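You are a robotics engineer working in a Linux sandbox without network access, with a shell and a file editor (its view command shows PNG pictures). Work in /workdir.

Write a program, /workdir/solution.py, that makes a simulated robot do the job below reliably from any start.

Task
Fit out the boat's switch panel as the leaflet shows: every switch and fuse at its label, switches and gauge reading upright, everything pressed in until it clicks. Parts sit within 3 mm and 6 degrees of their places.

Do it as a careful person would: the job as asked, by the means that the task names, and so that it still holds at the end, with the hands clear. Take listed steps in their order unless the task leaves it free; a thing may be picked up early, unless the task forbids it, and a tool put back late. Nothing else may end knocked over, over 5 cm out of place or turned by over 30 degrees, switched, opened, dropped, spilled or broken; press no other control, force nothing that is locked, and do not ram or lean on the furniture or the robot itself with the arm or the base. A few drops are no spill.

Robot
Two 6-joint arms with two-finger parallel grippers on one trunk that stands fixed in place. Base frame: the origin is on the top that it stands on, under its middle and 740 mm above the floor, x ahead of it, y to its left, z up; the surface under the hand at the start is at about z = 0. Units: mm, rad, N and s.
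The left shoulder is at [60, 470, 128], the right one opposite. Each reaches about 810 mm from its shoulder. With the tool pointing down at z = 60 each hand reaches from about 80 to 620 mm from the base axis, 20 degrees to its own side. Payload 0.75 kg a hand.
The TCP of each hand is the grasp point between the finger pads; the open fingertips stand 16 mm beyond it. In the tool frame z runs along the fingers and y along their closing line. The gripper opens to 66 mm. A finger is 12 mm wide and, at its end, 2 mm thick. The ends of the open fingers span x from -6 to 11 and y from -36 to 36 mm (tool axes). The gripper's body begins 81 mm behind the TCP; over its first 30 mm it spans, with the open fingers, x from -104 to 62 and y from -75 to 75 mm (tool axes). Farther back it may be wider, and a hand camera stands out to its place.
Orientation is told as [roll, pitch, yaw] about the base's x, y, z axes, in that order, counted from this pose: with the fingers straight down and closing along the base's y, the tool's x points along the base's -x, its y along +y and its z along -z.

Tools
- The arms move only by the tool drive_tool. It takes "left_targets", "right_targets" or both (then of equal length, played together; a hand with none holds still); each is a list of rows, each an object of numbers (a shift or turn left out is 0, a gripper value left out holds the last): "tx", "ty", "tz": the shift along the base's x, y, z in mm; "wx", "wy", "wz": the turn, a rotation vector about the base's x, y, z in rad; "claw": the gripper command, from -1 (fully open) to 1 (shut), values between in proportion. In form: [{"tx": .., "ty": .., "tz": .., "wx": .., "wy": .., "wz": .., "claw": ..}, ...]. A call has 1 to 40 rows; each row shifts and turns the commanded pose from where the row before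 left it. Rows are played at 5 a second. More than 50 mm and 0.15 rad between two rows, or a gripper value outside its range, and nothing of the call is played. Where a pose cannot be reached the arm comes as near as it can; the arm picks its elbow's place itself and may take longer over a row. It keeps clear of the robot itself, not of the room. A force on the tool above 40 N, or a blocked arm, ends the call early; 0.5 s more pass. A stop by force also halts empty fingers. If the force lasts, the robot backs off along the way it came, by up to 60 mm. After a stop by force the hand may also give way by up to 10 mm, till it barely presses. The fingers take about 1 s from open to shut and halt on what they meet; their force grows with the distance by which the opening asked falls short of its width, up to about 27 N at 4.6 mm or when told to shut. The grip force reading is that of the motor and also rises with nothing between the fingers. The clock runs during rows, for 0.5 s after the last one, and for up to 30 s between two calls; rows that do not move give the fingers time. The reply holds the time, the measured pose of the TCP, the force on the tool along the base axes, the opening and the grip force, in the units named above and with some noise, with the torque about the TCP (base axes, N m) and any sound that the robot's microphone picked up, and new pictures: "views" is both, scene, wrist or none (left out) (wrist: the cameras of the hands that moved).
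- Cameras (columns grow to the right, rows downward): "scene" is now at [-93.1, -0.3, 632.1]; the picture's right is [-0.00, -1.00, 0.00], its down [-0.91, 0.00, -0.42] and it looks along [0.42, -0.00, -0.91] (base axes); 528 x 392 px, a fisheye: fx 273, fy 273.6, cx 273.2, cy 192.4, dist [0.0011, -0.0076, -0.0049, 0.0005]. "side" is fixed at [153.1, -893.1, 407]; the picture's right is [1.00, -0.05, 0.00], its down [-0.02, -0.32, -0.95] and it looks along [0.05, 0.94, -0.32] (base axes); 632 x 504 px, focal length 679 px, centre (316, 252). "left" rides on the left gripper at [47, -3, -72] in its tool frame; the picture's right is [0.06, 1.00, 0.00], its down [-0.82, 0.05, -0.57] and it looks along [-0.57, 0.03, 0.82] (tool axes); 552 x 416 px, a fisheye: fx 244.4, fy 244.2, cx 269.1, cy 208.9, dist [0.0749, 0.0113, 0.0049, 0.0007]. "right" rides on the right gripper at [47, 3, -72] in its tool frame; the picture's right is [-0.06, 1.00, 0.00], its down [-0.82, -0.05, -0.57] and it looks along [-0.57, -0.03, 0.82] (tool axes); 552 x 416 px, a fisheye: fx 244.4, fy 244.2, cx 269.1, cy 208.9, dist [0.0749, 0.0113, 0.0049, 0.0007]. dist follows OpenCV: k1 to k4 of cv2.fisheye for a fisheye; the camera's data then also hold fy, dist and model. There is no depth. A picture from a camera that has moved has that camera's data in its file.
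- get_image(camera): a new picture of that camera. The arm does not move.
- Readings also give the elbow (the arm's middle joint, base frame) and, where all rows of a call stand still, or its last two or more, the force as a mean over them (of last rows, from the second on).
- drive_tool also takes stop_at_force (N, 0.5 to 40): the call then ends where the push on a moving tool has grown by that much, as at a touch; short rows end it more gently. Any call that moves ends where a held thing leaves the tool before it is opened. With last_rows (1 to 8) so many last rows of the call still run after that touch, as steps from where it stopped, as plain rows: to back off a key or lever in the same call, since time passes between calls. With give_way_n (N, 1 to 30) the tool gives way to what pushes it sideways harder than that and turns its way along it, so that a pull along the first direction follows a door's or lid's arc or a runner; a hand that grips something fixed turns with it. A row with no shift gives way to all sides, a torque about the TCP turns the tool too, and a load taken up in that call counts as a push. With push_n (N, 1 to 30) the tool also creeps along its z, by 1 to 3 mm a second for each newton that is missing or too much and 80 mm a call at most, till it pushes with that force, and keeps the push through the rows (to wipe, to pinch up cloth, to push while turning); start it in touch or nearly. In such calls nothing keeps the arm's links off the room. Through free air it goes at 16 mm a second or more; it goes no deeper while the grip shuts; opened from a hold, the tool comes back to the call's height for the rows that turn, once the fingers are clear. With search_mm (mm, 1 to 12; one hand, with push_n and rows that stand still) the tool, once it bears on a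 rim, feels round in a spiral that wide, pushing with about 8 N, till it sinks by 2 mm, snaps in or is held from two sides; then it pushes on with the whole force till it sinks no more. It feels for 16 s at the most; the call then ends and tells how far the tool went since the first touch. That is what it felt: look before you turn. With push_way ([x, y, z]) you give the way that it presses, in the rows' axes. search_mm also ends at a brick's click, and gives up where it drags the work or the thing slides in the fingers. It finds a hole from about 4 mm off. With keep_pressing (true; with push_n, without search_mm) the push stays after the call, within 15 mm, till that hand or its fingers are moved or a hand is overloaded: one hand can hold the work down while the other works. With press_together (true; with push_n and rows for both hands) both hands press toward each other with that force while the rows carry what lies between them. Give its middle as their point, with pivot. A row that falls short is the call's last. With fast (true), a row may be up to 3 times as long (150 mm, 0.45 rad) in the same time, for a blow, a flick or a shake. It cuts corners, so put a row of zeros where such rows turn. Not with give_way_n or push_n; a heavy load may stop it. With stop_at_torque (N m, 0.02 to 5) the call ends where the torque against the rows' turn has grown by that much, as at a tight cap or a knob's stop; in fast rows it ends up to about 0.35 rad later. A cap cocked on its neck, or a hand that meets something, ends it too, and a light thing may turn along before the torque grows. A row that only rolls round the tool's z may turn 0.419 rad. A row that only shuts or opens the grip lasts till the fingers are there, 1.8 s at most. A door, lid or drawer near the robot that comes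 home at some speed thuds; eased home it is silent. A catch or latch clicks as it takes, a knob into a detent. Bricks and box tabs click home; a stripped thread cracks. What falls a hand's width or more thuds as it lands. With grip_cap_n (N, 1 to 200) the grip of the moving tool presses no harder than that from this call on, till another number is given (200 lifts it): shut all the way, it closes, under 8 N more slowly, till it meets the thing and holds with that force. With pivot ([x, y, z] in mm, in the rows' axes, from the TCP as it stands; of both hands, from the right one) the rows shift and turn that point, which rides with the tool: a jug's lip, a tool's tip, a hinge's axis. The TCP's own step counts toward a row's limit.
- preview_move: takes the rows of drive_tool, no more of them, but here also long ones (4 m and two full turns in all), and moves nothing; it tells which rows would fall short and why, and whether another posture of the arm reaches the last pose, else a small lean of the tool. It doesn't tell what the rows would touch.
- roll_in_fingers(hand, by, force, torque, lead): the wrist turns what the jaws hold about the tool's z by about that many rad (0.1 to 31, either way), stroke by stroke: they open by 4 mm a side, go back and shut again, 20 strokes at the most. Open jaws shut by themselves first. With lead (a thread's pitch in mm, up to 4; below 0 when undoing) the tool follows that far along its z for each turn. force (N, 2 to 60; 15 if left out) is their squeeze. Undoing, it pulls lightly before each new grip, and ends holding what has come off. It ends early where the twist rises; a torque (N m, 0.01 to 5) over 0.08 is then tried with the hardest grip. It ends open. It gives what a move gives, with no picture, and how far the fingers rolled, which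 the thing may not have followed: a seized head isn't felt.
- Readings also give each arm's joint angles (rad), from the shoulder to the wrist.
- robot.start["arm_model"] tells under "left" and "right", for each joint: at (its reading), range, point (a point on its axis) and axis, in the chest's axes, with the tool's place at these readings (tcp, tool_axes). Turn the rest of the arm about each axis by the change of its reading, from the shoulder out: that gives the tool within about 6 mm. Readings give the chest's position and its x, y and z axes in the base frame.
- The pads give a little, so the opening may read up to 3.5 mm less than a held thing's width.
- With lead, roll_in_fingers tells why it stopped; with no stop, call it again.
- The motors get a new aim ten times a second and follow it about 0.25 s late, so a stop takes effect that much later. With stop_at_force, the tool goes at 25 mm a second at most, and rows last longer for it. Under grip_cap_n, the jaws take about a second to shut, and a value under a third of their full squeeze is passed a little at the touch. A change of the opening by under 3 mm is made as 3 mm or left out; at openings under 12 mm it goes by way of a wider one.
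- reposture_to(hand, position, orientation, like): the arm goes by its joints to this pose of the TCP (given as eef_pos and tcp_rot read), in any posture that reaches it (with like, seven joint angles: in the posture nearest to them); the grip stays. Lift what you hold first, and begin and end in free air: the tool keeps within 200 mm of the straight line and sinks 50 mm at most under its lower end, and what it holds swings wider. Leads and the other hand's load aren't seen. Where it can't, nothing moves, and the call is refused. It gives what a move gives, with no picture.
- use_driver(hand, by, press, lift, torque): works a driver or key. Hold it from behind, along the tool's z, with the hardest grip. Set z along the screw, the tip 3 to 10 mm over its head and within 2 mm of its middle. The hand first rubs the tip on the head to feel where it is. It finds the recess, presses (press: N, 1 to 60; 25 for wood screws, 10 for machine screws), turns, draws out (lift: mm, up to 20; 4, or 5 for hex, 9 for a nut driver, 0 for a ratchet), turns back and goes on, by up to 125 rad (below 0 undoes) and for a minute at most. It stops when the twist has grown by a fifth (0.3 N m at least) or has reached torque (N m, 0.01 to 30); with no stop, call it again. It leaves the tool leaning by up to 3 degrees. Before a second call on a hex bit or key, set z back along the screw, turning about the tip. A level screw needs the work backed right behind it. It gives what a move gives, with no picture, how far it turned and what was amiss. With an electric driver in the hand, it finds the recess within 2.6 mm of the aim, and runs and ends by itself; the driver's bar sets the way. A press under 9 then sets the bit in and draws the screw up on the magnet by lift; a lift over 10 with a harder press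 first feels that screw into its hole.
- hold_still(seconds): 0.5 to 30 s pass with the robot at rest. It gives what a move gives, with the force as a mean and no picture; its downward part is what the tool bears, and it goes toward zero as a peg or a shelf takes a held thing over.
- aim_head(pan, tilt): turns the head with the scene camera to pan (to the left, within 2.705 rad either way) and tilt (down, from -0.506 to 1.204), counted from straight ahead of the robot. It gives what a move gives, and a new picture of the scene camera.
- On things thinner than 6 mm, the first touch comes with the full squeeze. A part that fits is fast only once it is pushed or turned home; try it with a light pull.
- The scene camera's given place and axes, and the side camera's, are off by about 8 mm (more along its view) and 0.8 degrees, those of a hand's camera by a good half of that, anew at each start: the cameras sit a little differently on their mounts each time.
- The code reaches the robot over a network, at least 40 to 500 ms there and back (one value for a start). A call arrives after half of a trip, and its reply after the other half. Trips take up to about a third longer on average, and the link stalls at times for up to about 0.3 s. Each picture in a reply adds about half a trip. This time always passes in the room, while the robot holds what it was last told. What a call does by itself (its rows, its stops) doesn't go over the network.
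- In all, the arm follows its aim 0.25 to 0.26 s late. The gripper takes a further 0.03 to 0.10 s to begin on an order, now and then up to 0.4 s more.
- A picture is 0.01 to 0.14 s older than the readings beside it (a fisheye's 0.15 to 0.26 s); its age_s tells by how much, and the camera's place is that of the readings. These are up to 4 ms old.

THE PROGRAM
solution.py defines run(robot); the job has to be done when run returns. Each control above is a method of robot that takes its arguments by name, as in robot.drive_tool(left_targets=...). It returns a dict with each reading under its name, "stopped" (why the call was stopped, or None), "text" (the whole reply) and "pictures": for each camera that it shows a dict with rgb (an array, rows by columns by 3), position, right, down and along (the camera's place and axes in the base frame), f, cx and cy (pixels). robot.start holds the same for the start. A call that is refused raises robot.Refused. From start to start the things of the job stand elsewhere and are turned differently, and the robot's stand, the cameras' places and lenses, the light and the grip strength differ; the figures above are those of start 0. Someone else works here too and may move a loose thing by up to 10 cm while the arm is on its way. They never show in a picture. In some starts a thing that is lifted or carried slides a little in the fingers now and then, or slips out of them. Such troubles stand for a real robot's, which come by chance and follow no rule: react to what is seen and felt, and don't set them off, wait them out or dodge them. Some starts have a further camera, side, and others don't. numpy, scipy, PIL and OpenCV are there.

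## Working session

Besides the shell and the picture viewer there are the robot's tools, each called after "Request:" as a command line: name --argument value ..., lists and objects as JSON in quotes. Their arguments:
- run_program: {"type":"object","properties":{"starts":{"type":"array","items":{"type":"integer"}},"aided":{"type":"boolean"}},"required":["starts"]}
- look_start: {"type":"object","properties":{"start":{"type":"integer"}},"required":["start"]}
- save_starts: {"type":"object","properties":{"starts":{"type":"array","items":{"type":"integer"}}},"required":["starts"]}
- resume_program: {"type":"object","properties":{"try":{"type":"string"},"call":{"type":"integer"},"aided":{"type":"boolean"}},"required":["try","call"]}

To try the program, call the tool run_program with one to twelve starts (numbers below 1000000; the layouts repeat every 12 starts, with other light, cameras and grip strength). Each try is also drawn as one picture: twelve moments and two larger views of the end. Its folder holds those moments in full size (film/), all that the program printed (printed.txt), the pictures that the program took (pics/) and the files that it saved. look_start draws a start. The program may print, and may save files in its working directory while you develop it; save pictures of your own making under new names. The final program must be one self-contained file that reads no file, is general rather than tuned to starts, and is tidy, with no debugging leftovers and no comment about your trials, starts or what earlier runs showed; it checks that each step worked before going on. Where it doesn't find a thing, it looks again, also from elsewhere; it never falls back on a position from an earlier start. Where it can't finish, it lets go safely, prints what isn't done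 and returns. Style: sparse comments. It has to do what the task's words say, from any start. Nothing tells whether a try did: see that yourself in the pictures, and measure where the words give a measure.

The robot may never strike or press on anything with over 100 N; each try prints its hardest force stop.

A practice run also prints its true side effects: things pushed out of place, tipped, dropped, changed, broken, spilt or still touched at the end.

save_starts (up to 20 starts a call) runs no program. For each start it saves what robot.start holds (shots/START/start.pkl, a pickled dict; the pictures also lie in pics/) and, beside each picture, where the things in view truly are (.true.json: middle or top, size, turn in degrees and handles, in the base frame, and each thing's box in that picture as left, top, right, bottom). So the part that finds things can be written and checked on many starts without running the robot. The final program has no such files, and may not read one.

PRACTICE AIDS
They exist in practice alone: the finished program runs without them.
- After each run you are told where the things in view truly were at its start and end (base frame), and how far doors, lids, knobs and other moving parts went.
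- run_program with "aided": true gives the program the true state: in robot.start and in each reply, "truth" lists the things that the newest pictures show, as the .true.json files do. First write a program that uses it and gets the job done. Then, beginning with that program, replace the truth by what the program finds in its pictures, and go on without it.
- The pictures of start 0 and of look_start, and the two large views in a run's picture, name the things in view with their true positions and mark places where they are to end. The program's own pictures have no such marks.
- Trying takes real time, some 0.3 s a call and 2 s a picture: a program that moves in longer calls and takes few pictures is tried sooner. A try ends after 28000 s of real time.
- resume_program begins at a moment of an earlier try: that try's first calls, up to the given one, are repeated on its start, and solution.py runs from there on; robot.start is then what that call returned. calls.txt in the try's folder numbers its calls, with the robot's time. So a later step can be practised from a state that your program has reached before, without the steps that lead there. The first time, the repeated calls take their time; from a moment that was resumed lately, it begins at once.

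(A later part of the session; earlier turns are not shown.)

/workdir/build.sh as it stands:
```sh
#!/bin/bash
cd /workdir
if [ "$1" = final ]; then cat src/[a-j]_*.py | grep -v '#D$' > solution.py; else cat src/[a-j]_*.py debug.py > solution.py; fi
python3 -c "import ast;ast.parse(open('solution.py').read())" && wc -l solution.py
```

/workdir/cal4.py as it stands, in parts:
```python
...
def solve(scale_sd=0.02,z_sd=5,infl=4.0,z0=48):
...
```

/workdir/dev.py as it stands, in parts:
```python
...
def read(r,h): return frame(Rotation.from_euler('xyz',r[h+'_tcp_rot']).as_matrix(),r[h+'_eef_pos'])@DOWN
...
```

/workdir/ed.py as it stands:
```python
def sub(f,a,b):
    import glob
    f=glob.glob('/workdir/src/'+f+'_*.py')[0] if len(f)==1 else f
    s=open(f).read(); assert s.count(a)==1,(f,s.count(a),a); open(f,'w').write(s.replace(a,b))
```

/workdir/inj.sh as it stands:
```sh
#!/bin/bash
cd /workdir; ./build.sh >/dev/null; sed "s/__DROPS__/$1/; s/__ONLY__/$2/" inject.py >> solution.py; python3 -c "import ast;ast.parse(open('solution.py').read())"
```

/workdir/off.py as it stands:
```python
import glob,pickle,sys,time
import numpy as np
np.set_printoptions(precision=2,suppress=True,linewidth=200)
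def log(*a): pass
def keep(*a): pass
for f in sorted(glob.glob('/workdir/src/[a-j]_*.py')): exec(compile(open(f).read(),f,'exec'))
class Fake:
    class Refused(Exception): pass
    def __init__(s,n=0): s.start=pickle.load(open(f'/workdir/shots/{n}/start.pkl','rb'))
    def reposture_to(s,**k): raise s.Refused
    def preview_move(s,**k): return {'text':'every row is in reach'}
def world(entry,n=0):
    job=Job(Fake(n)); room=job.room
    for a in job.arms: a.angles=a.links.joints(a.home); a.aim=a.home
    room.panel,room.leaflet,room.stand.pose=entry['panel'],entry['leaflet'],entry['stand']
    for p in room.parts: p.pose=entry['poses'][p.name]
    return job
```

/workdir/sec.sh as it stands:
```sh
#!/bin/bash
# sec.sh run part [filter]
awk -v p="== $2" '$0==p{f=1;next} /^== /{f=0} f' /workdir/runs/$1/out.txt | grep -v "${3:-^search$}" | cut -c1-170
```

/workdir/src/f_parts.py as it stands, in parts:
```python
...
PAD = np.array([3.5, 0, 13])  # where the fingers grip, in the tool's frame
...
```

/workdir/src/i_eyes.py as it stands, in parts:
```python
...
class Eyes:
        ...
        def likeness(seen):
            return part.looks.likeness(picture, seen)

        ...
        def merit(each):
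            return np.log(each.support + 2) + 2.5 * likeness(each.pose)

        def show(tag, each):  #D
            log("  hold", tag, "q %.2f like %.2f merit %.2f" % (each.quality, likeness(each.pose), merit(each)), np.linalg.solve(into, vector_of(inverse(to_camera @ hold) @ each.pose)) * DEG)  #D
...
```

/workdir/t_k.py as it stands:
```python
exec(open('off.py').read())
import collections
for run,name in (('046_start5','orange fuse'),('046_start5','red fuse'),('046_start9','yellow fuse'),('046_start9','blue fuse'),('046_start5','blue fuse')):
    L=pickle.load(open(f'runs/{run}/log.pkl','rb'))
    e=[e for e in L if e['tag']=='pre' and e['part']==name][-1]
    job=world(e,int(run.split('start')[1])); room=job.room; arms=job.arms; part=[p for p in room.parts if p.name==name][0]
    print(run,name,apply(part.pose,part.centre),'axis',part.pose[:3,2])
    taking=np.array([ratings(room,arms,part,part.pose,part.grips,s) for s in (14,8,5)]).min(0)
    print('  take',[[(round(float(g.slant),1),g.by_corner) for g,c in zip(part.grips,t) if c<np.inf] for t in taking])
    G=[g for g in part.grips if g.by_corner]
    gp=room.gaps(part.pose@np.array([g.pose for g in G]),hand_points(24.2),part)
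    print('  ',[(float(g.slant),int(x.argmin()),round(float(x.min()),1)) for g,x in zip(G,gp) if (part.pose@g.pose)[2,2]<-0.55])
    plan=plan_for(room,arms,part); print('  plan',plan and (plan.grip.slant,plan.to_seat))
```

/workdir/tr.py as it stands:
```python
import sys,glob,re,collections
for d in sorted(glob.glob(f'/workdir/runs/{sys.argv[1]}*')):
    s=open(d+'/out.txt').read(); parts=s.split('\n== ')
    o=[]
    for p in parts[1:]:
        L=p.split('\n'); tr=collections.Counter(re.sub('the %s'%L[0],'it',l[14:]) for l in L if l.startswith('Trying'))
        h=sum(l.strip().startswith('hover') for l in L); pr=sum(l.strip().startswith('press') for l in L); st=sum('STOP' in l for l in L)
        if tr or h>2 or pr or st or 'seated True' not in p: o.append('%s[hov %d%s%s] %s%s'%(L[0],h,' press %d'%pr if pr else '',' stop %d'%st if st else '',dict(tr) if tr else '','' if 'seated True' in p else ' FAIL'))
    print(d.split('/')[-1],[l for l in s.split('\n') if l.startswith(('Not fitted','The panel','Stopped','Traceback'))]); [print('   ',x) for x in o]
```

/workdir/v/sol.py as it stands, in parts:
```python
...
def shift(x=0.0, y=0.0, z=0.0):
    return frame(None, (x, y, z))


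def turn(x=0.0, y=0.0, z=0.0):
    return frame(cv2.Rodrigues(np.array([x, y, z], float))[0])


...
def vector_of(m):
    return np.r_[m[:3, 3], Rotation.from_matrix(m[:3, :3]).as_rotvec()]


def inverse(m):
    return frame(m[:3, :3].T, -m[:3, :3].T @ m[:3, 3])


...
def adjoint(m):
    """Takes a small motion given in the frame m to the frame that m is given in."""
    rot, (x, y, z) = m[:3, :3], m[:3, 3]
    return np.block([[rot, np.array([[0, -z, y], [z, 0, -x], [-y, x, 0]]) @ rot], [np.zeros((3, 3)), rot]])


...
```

```bash
cd /workdir && for a in "046_start2 orange" "046_start2 red" "046_start5 blue" "046_start5 purple"; do set -- $a; echo "## $a"; ./sec.sh $1 "$2 fuse" | grep -v '^overview\|^stand\|^panel\|^search' | sed -n '/slipped/,$p' | tac | sed -n '/sits q\|seated True/,$p' | tac | grep -A40 '^grip' | cut -c1-100 | head -24; done
```

```text
## 046_start2 orange
grip 17.90 [ 0.4 0.1 1. -0.1 0.1 -0.2]
hold firm q 0.80 like 0.84 merit 5.15 [ 0.4 0.1 0.1 -0. 0. 0. ]
hold firm q 0.92 like 0.25 merit 4.15 [-0.2 0.1 0.3 -0. 0.1 0. ]
hold loose q 0.92 like 0.28 merit 4.22 [-0.7 0. 1.4 0. -1.6 -0. ]
pre 0.94 [-0.6 0.1 0.1 -0.4 -0.3 0.3]
marks 0.72 0.00
plan left 90 -1.50 33.20 False True [388.2 304.9 2.6] 90
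pre 0.93 [ 0.9 0. -0.1 -0.1 -0.5 0.1]
marks 0.66 0.00
plan left -90 1.50 33.20 False True [388.2 304.9 2.6] 90
pre 0.92 [-0.6 0.1 0.1 -0.1 -0.2 -0.2]
marks 0.86 0.00
grip 17.90 [ 3.5 -1.9 3. 0.4 0.5 -0.1]
hold firm q 0.64 like 0.78 merit 4.76 [ 0.5 -0.1 0.1 -0. 0.2 0. ]
hold firm q 0.77 like 0.81 merit 5.05 [ 0.1 -0.1 0.1 0. 0.1 0. ]
pre 0.96 [ 1.3 0.1 4.1 -0.3 -1.3 0.1]
marks 0.75 0.00
plan left 90 -0.70 33.20 True True [233.6 124.9 49. ] 0
pre 0.90 [-0.5 0.1 -0. 0.5 1.1 0.1]
marks 0.31 0.00
plan left 90 -0.70 33.20 True True [233.6 124.9 49. ] 0
pre 0.78 [-0.3 -0.2 -0.4 -0.8 -0.5 0. ]
marks 0.11 0.00
grip 17.90 [ 0.1 0.4 1.8 -0.2 -0.5 -0.4]
## 046_start2 red
grip 17.90 [ 0.1 -0.7 1.3 0. 0.3 0.4]
hold firm q 0.76 like 0.92 merit 5.12 [ 1.8 0. 0.1 -0.1 0.2 0.1]
hold SLID 1.2 q 0.53 like -0.05 merit 2.52 [-1.2 -0. -0. -0. -0.1 0. ]
hold LOOSE q 0.74 like 0.32 merit 3.81 [ -1.2 -0.1 1.8 0. -11.1 0.4]
 hover [ 0.8 0.2 13.8 -0. -0.3 -0.4] -2
 dip [ 0. 0.4 8.3 0. 0.5 -0.4] 8
 push [ 0. 0. -4.] [-0. 0.4 8.2 1.1 -0.3 -0.7] 14
 push [ 0 0 -6] [ 0.1 0.3 8. 1.7 -0.8 -0.7] 16
 push [ 0 0 -8] [ 0. 0.4 7.9 2.4 -1.2 -1.1] 18
 push [ 0 0 -12] [-7.5 11.4 -9.3 5.9 0.5 -2.9] 15
hold SLID 1.8 q 0.00 like 0.17 merit 1.14 [-0. -0. -0. 0. -0. 0.]
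hold LOOSE q 0.80 like 0.91 merit 5.71 [-4.3 -0.2 -7.1 0.2 -4.7 -0.2]
 hover [ 0.9 -0.1 11.4 -0.1 0.7 1.2] -3
 dip [ 0.3 -1.6 4.9 -0.3 1.6 1.3] 6
 push [ 0. 0. -4.] [ 0.4 -1.5 4.7 0.6 0.2 0.1] 14
sits q 0.06 rate -1.16 marks 0.00 [ 0.3 -0. -0.1 0.1 1.2 -0. ]
## 046_start5 blue
grip 17.80 [ 0.8 0.7 0.7 -0.1 -0.2 0.1]
hold firm q 0.85 like 0.81 merit 5.17 [-0. -0. 0.1 -0.1 0.5 0.1]
hold SLID 8.8 q 0.45 like -0.52 merit 1.55 [ 1.5 0.1 0. -0.1 0.7 0. ]
hold LOOSE q 0.48 like -0.04 merit 2.86 [ 0.2 -0. -1.9 -0. 7.4 0. ]
 hover [-1. 0.1 10.5 1.3 -0.3 0.3] -2
 dip [-1.2 0.3 4.8 1.2 -0.7 0.2] 4
 push [ 0. 0. -4.] [ 1.3 1.3 0.6 1.2 -0.7 1. ] 10
sits q 0.00 rate -1.00 marks 0.00 [ 0. 0. 0. 0. 0. -0.]
## 046_start5 purple
grip 3.90 [ 0.1 -0.2 0.3 -0.2 -0.2 -0.1]
hold firm q 0.72 like 0.69 merit 5.06 [-0.7 -0.2 -0. 0. -0.1 -0.1]
hold firm q 0.64 like 0.79 merit 4.99 [-0.3 0.1 -0.1 -0. -0.1 -0. ]
 hover [ 2. -0.1 10.9 -0.4 -0.9 0.9] -1
 dip [ 1.7 -0.1 6. -0.3 -0.4 0.9] 6
 push [ 0. 0. -4.] [ 0.5 0. 4.1 -0.2 -0. 0.3] 7
 push [ 0 0 -6] [ 0. 0. 3.6 -0.1 0.1 0.1] 9
 push [ 0 0 -10] [-0.3 -0.1 2.8 -0.2 0.2 0.1] 15
 push [ 0 0 -14] [-0.3 -0.1 2.8 -0.2 0.2 0.2] 18
*** snap 354.40
 push [ 6. 0. -14.] [ 0.6 0.2 -0.7 0.2 -0.1 0.1] 21
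sits q 0.83 rate 0.90 marks 0.00 [ 0. -0.1 0.1 0. -0. 0.5]
seated True True
```

```bash
cd /workdir && cat > patches/p_held.py <<'E'
from ed import sub
sub('f', "blocks = [(shift(z=-50), (2000, 2000, 50), 0),", "blocks = [(shift(z=-51), (2000, 2000, 50), 0),")
sub('i', '''        depth = max([0] if just_taken else [0, *np.arange(1, 9, 0.25)],
                    key=lambda s: likeness(to_camera @ shift(*s * down) @ arm.settled) - 0.12 * (s > 0))
        hold = arm.settled = shift(*depth * down) @ arm.settled
        into = adjoint(inverse(hold) @ shift(*PAD))

        def fit(sigmas, reaches, x=0, z=0, pitch=0):
            start = to_camera @ shift(*PAD) @ shift(x, 0, z) @ turn(y=pitch) @ shift(*-PAD) @ hold
''', '''        def fit(hold, sigmas, reaches, x=0, z=0, pitch=0):
            into = adjoint(inverse(hold) @ shift(*PAD))
            start = to_camera @ shift(*PAD) @ shift(x, 0, z) @ turn(y=pitch) @ shift(*-PAD) @ hold
''')
sub('i', '''np.linalg.solve(into, vector_of(''', '''np.linalg.solve(adjoint(inverse(hold) @ shift(*PAD)), vector_of(''')
sub('i', '''        best = firm = fit((1, 0.3, 0.4, 0.01, 0.02, 0.015 if part.round else 0.006), (8, 4, 3))
        show("SLID %.1f" % depth if depth else "firm", firm)  #D
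''', '''        depth = max([0] if just_taken else [0, *np.arange(1, 9, 0.25)],
                    key=lambda s: likeness(to_camera @ shift(*s * down) @ arm.settled) - 0.12 * (s > 0))
        holds = [shift(*s * down) @ arm.settled for s in {0, depth}]
        tight = 1, 0.3, 0.4, 0.01, 0.02, 0.015 if part.round else 0.006
        firm, hold = max(((fit(each, tight, (8, 4, 3)), each) for each in holds), key=lambda each: merit(each[0]))
        show("firm" if not depth else ("NOT SLID %.1f" if np.allclose(hold, arm.settled) else "SLID %.1f") % depth, firm)  #D
        best, arm.settled = firm, hold
''')
sub('i', "loose = max((fit((3, 0.5, 3,", "loose = max((fit(hold, (3, 0.5, 3,")
E
PYTHONPATH=. python3 patches/p_held.py; sed -n '/def fit_held/,/def fit_seated/p' src/i_eyes.py | grep -v '#D$'; ./inj.sh "{'orange fuse':0.0,'purple fuse':0.1,'red fuse':0.0,'yellow fuse':0.0,'blue fuse':0.1}" "['fuse']"
```

```text
    def fit_held(self, arm, picture, just_taken=False):
        """Measures how a part sits in the fingers: as it was taken, slid down, or shifted in some other way."""
        part, view, to_camera = arm.part, self.view(arm, picture, with_load=False), inverse(arm.mount)
        down = -arm.pose[2, :3] * (1, 0, 1)

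        def likeness(seen):
            return part.looks.likeness(picture, seen)

        def fit(hold, sigmas, reaches, x=0, z=0, pitch=0):
            into = adjoint(inverse(hold) @ shift(*PAD))
            start = to_camera @ shift(*PAD) @ shift(x, 0, z) @ turn(y=pitch) @ shift(*-PAD) @ hold
            return Fit(picture, part.solids, to_camera @ hold, into @ spread(*sigmas) @ into.T, view.scene(part),
                       view.up, TABLE, reaches, start)

        def merit(each):
            return np.log(each.support + 2) + 2.5 * likeness(each.pose)

        depth = max([0] if just_taken else [0, *np.arange(1, 9, 0.25)],
                    key=lambda s: likeness(to_camera @ shift(*s * down) @ arm.settled) - 0.12 * (s > 0))
        holds = [shift(*s * down) @ arm.settled for s in {0, depth}]
        tight = 1, 0.3, 0.4, 0.01, 0.02, 0.015 if part.round else 0.006
        firm, hold = max(((fit(each, tight, (8, 4, 3)), each) for each in holds), key=lambda each: merit(each[0]))
        best, arm.settled = firm, hold
        if firm.quality < 0.5 or likeness(firm.pose) < 0.5:
            starts = itertools.product((0, 5, -5), (0, 5), (0, 0.25, -0.25, 0.5, -0.5))
            loose = max((fit(hold, (3, 0.5, 3, 0.02, 0.2, 0.03), (12, 6, 3), *start) for start in starts), key=merit)
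            best = loose if merit(loose) > merit(firm) + 0.5 else firm
        clear, turned = view.upright(part, arm.camera @ best.pose)
        arm.hold = inverse(arm.pose) @ turned if clear > 0.3 else arm.mount @ best.pose
        if just_taken or best is not firm or np.linalg.norm(between(hold, arm.hold)[3:]) > 1:
            arm.settled, part.looks = arm.hold, Looks(view, part, to_camera @ arm.hold)

    def fit_seated(self, arm, picture, part):
```

Request:
run_program --starts '[0,7,10]'

```text
start 0: the program ran to its end; ended at 782 s after 391 calls; force stops 0; side effects: none; picture: runs/047_start0/film.png
truly, at the start (base frame, mm): red rocker switch middle [89.0, 114.0, 18.0], turned -53.0 degrees; white rocker switch middle [100.0, 169.0, 18.0], turned -85.0 degrees; blue rocker switch middle [118.0, 238.0, 18.0], turned -56.0 degrees; green rocker switch middle [321.0, 84.0, 18.0], turned -105.0 degrees; yellow rocker switch middle [329.0, 135.0, 18.0], turned -108.0 degrees; orange fuse middle [214.0, -266.0, 17.0], turned -94.0 degrees; purple fuse middle [281.0, -271.0, 17.0], turned -94.0 degrees; red fuse middle [146.0, -262.0, 17.0], turned -94.0 degrees; yellow fuse middle [248.0, -269.0, 17.0], turned -94.0 degrees; blue fuse middle [180.0, -264.0, 17.0], turned -94.0 degrees; volt gauge middle [164.0, -344.0, 17.0], turned -104.0 degrees; power outlet middle [223.0, -339.0, 20.0], turned -101.0 degrees; rubber dust cap middle [336.0, -349.0, 12.0], turned -66.0 degrees; switch panel leaflet middle [488.0, -34.0, 133.0], turned -96.0 degrees; fuse stand middle [214.0, -266.0, 7.0], turned -4.0 degrees
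truly, at the end (base frame, mm):

start 7: the program ran to its end; ended at 1045 s after 475 calls; force stops 0; side effects: none; picture: runs/047_start7/film.png
truly, at the start (base frame, mm): red rocker switch middle [43.0, 233.0, 18.0], turned -108.0 degrees; white rocker switch middle [134.0, 162.0, 18.0], turned -94.0 degrees; blue rocker switch middle [320.0, 93.0, 18.0], turned -101.0 degrees; green rocker switch middle [319.0, 40.0, 18.0], turned -55.0 degrees; yellow rocker switch middle [261.0, 218.0, 18.0], turned -79.0 degrees; orange fuse middle [210.0, -258.0, 17.0], turned -85.0 degrees; purple fuse middle [278.0, -252.0, 17.0], turned -85.0 degrees; red fuse middle [142.0, -263.0, 17.0], turned -85.0 degrees; yellow fuse middle [244.0, -255.0, 17.0], turned -85.0 degrees; blue fuse middle [176.0, -260.0, 17.0], turned -85.0 degrees; volt gauge middle [54.0, -236.0, 17.0], turned -112.0 degrees; power outlet middle [210.0, -326.0, 20.0], turned -84.0 degrees; rubber dust cap middle [275.0, -386.0, 12.0], turned -98.0 degrees; fuse stand middle [210.0, -258.0, 7.0], turned 5.0 degrees; switch panel leaflet middle [504.0, -169.0, 133.0], turned -103.0 degrees
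truly, at the end (base frame, mm): red rocker switch middle [43.0, 233.0, 18.0], turned -108.0 degrees; white rocker switch middle [134.0, 162.0, 18.0], turned -94.0 degrees; blue rocker switch middle [320.0, 93.0, 18.0], turned -101.0 degrees; green rocker switch middle [319.0, 40.0, 18.0], turned -55.0 degrees; yellow rocker switch middle [261.0, 218.0, 18.0], turned -79.0 degrees; orange fuse middle [183.0, 72.0, 59.0], turned -90.0 degrees; purple fuse middle [273.0, -253.0, 16.0], turned -127.0 degrees; red fuse middle [136.0, -202.0, 3.0], turned -149.0 degrees; yellow fuse middle [195.0, -54.0, 56.0], turned -90.0 degrees; blue fuse middle [197.0, -225.0, 3.0], turned -28.0 degrees; volt gauge middle [54.0, -236.0, 17.0], turned -112.0 degrees; power outlet middle [210.0, -326.0, 20.0], turned -84.0 degrees; rubber dust cap middle [275.0, -386.0, 12.0], turned -98.0 degrees; fuse stand middle [209.0, -260.0, 7.0], turned 5.0 degrees; switch panel leaflet middle [504.0, -169.0, 133.0], turned -103.0 degrees; motor rotor middle [235.0, -840.0, 50.0], turned -80.0 degrees

start 10: the program ran to its end; ended at 1993 s after 931 calls; force stops 0; side effects: none; picture: runs/047_start10/film.png
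truly, at the start (base frame, mm): red rocker switch middle [69.0, 167.0, 18.0], turned -110.0 degrees; white rocker switch middle [175.0, 201.0, 18.0], turned -71.0 degrees; blue rocker switch middle [300.0, 231.0, 18.0], turned -90.0 degrees; green rocker switch middle [245.0, 152.0, 18.0], turned -60.0 degrees; yellow rocker switch middle [312.0, 129.0, 18.0], turned -121.0 degrees; orange fuse middle [143.0, -234.0, 17.0], turned -99.0 degrees; purple fuse middle [210.0, -244.0, 17.0], turned -99.0 degrees; yellow fuse middle [177.0, -239.0, 17.0], turned -99.0 degrees; blue fuse middle [109.0, -229.0, 17.0], turned -99.0 degrees; volt gauge middle [173.0, -336.0, 17.0], turned -75.0 degrees; power outlet middle [299.0, -260.0, 20.0], turned -114.0 degrees; rubber dust cap middle [312.0, -347.0, 12.0], turned -104.0 degrees; fuse stand middle [143.0, -234.0, 7.0], turned -9.0 degrees; switch panel leaflet middle [513.0, -105.0, 133.0], turned -79.0 degrees
truly, at the end (base frame, mm): red rocker switch middle [69.0, 167.0, 18.0], turned -110.0 degrees; white rocker switch middle [175.0, 201.0, 18.0], turned -71.0 degrees; blue rocker switch middle [300.0, 231.0, 18.0], turned -90.0 degrees; green rocker switch middle [245.0, 152.0, 18.0], turned -60.0 degrees; yellow rocker switch middle [312.0, 129.0, 18.0], turned -121.0 degrees; orange fuse middle [183.0, 72.0, 59.0], turned -90.0 degrees; purple fuse middle [183.0, 30.0, 59.0], turned -90.0 degrees; red fuse middle [197.0, -11.0, 58.0], turned -99.0 degrees; yellow fuse middle [183.0, -54.0, 59.0], turned -89.0 degrees; blue fuse middle [97.0, -221.0, 16.0], turned -126.0 degrees; volt gauge middle [173.0, -336.0, 17.0], turned -75.0 degrees; power outlet middle [299.0, -260.0, 20.0], turned -114.0 degrees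; rubber dust cap middle [312.0, -347.0, 12.0], turned -104.0 degrees; fuse stand middle [147.0, -236.0, 7.0], turned -9.0 degrees; switch panel leaflet middle [513.0, -105.0, 133.0], turned -79.0 degrees; motor rotor middle [235.0, -840.0, 50.0], turned -80.0 degrees
```

```bash
cd /workdir && python3 tr.py 047 | grep -v '^047' | cut -c1-250; grep -h SLID runs/047*/out.txt | cut -c1-100
```

```text
    orange fuse[hov 0] {'it has slipped out.': 1, 'there is no grip for it.': 4} FAIL
    purple fuse[hov 1] {'it has slipped out.': 1}
    red fuse[hov 0] {'it has slipped out.': 1, 'there is no grip for it.': 4} FAIL
    yellow fuse[hov 0] {'it has slipped out.': 1, 'there is no grip for it.': 3, 'it is not where it was.': 2} FAIL
    blue fuse[hov 0] {'it has slipped out.': 1, 'there is no grip for it.': 4} FAIL
    orange fuse[hov 1] {'it has slipped out.': 1}
    purple fuse[hov 1] {'it has slipped out.': 1}
    red fuse[hov 14] {'it has slipped out.': 1, 'it does not enter.': 1, 'it is not in its seat.': 1, 'there is no grip for it.': 3} FAIL
    yellow fuse[hov 1] {'it has slipped out.': 1}
    blue fuse[hov 0] {'it has slipped out.': 1, 'it is not where it was.': 4, 'it is not to be found.': 3} FAIL
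    orange fuse[hov 1] {'it has slipped out.': 1}
    purple fuse[hov 0] {'it has slipped out.': 1, 'it is not where it was.': 2, 'there is no grip for it.': 3} FAIL
    red fuse[hov 0] {'it has slipped out.': 1, 'there is no grip for it.': 4} FAIL
    yellow fuse[hov 1] {'it has slipped out.': 1, 'it is not where it was.': 2, 'it is not in its seat.': 1, 'there is no grip for it.': 3} FAIL
    blue fuse[hov 0] {'it has slipped out.': 1, 'there is no grip for it.': 4} FAIL
hold NOT SLID 7.8 q 0.62 like -0.63 merit 0.93 [ 0.4 -0.1 0. -0. 0.1 -0. ]
hold NOT SLID 5.5 q 0.62 like 0.44 merit 3.87 [-1.3 -0.2 -0.2 -0.1 -0.2 0. ]
hold SLID 8.0 q 0.69 like -0.77 merit 0.79 [ 2.2 0.1 0.1 -0. 0.8 -0. ]
```

View /workdir/runs/047_start0/film.png

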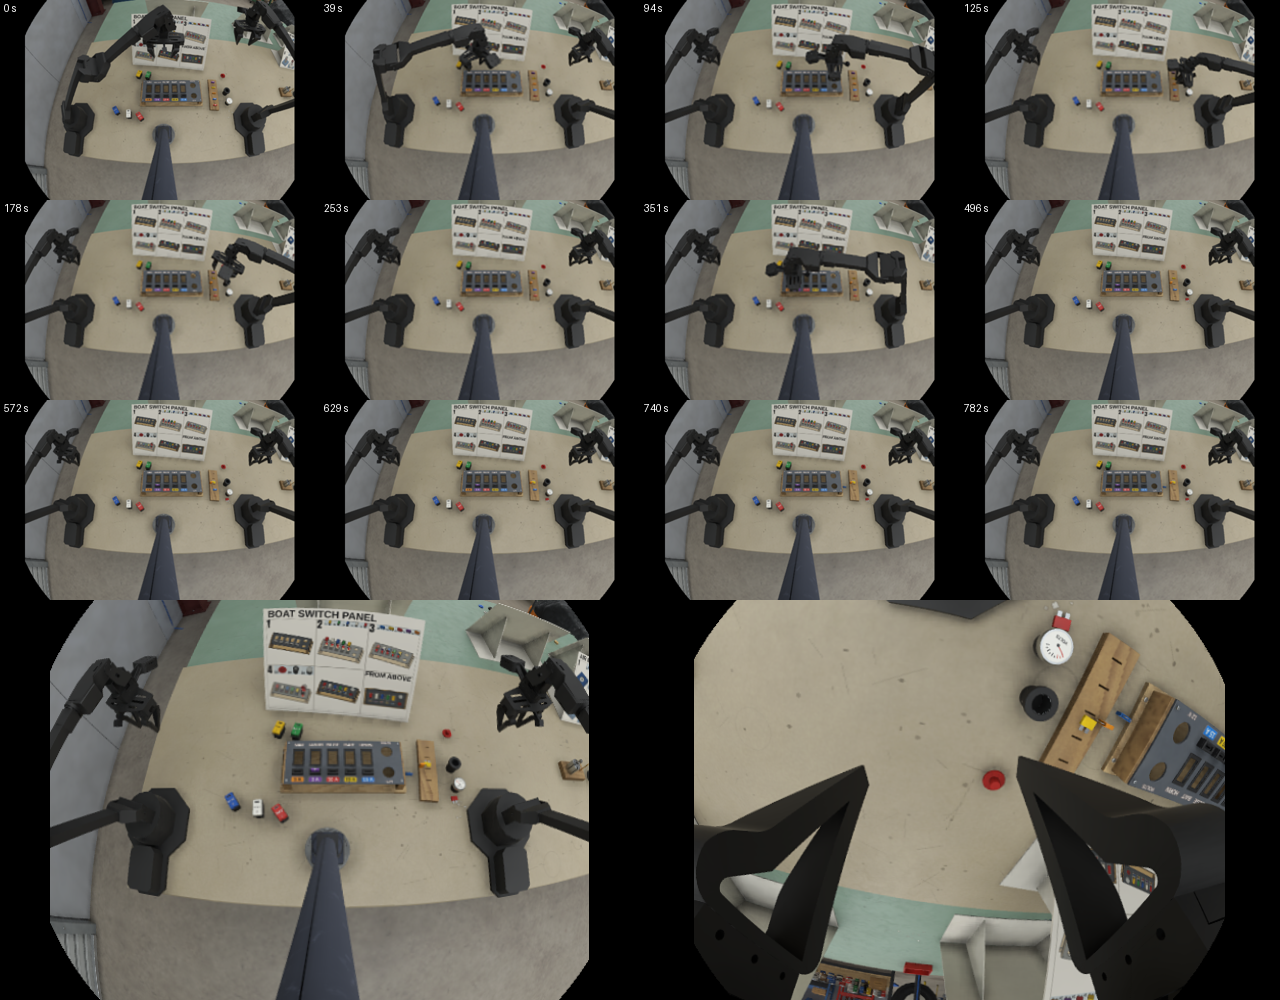

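```bash
cd /workdir && tail -40 runs/047_start0/out.txt | grep -v ^ODD | tail -8 | cut -c1-200; sed -i "s/for run,name in .*/for run,name in [('047_start0',n+' fuse') for n in ('orange','red','yellow','blue')]+[('047_start7',n+' fuse') for n in ('purple','red','blue')]:/" t_k.py; OMP_NUM_THREADS=1 python3 t_k.py | grep -v take | cut -c1-260
```

```text
pre 0.79 [ 0.3 0.3 0. 0. -0. -0.8]
Trying again: there is no grip for the blue fuse.
overview 0.81
stand 0.82
pre 0.69 [-0.3 -0.1 0. 0. 0. 1. ]
Trying again: there is no grip for the blue fuse.
Not fitted: ['red switch', 'white switch', 'blue switch', 'green switch', 'yellow switch', 'orange fuse', 'red fuse', 'yellow fuse', 'blue fuse', 'gauge', 'outlet', 'dust cap']
cpu 85
047_start0 orange fuse [ 221.32 -248.49   23.6 ] axis [-0.04  1.    0.  ]
   []
  plan None
047_start0 red fuse [ 133.61 -336.12    2.74] axis [ 0.99  0.11 -0.01]
   [(-0.6, 22, -14.9), (-0.7, 21, -13.3), (-0.8, 21, -13.9), (-0.9, 21, -13.6), (-1.2, 21, -7.5), (-1.5, 8, -12.5), (0.6, 0, -31.0), (0.7, 0, -16.9), (0.8, 21, -12.4), (0.9, 21, -13.3), (1.2, 21, -9.0), (1.5, 8, -7.0)]
  plan None
047_start0 yellow fuse [ 227.7  -263.83   16.5 ] axis [0. 0. 1.]
   [(0.6, 11, 2.3), (0.7, 11, 1.4), (0.8, 11, 0.6), (0.9, 11, -0.1), (-0.6, 17, -2.0), (-0.7, 17, -2.0), (-0.8, 17, -2.6), (-0.9, 0, -7.8), (0.6, 17, -2.2), (0.7, 17, -2.4), (0.8, 17, -2.6), (0.9, 17, -2.4), (-0.6, 11, 2.6), (-0.7, 11, 1.8), (-0.8, 11, 1.0), (
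  plan (np.float64(-0.3), True)
047_start0 blue fuse [ 204.26 -211.27    9.51] axis [ 0. -0. -1.]
   []
  plan None
047_start7 purple fuse [ 270.51 -251.59   16.71] axis [-0.8   0.6   0.01]
   [(-0.6, 3, -14.8), (-0.7, 3, -13.2), (-0.8, 3, -11.5), (-0.9, 3, -1.8), (-1.2, 11, 1.9), (-1.5, 11, 2.0), (0.6, 3, -17.0), (0.7, 3, -19.2), (0.8, 3, -20.9), (0.9, 3, -15.8), (1.2, 11, 2.1), (1.5, 11, 2.0)]
  plan None
047_start7 red fuse [ 132.58 -199.07    2.78] axis [ 0.48 -0.88  0.  ]
   [(-0.6, 22, -2.0), (-0.7, 22, 0.2), (-0.8, 4, 0.4), (-0.9, 4, 0.2), (-1.2, 3, -2.9), (-1.5, 3, -3.2), (0.6, 0, -29.8), (0.7, 0, -15.7), (0.8, 22, -8.0), (0.9, 22, -12.6), (1.2, 3, -2.5), (1.5, 3, -5.7)]
  plan None
047_start7 blue fuse [ 193.04 -224.1     2.85] axis [ 0.48  0.88 -0.01]
   [(-0.6, 3, -23.1), (-0.7, 3, -23.4), (-0.8, 3, -20.5), (-0.9, 3, -18.5), (-1.2, 3, -6.7), (-1.5, 11, -3.4), (0.6, 0, -31.9), (0.7, 3, -22.3), (0.8, 3, -22.9), (0.9, 3, -22.2), (1.2, 3, -9.2), (1.5, 11, -3.4)]
  plan None
```

```bash
cd /workdir && ./build.sh final && awk 'length>120' solution.py | wc -l; grep -n '#D\|DEG\|tilt_of\|^def log\| log(' solution.py | head; cp solution.py cand_048.py; cat > chk.py <<'E'
import sys,glob
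for d in sorted(glob.glob(f'/workdir/runs/{sys.argv[1]}*')): print(d.split('/')[-1],open(d+'/printed.txt').read().strip().replace('\n',' | ')[:300])
E
```

```text
1918 solution.py
0
```

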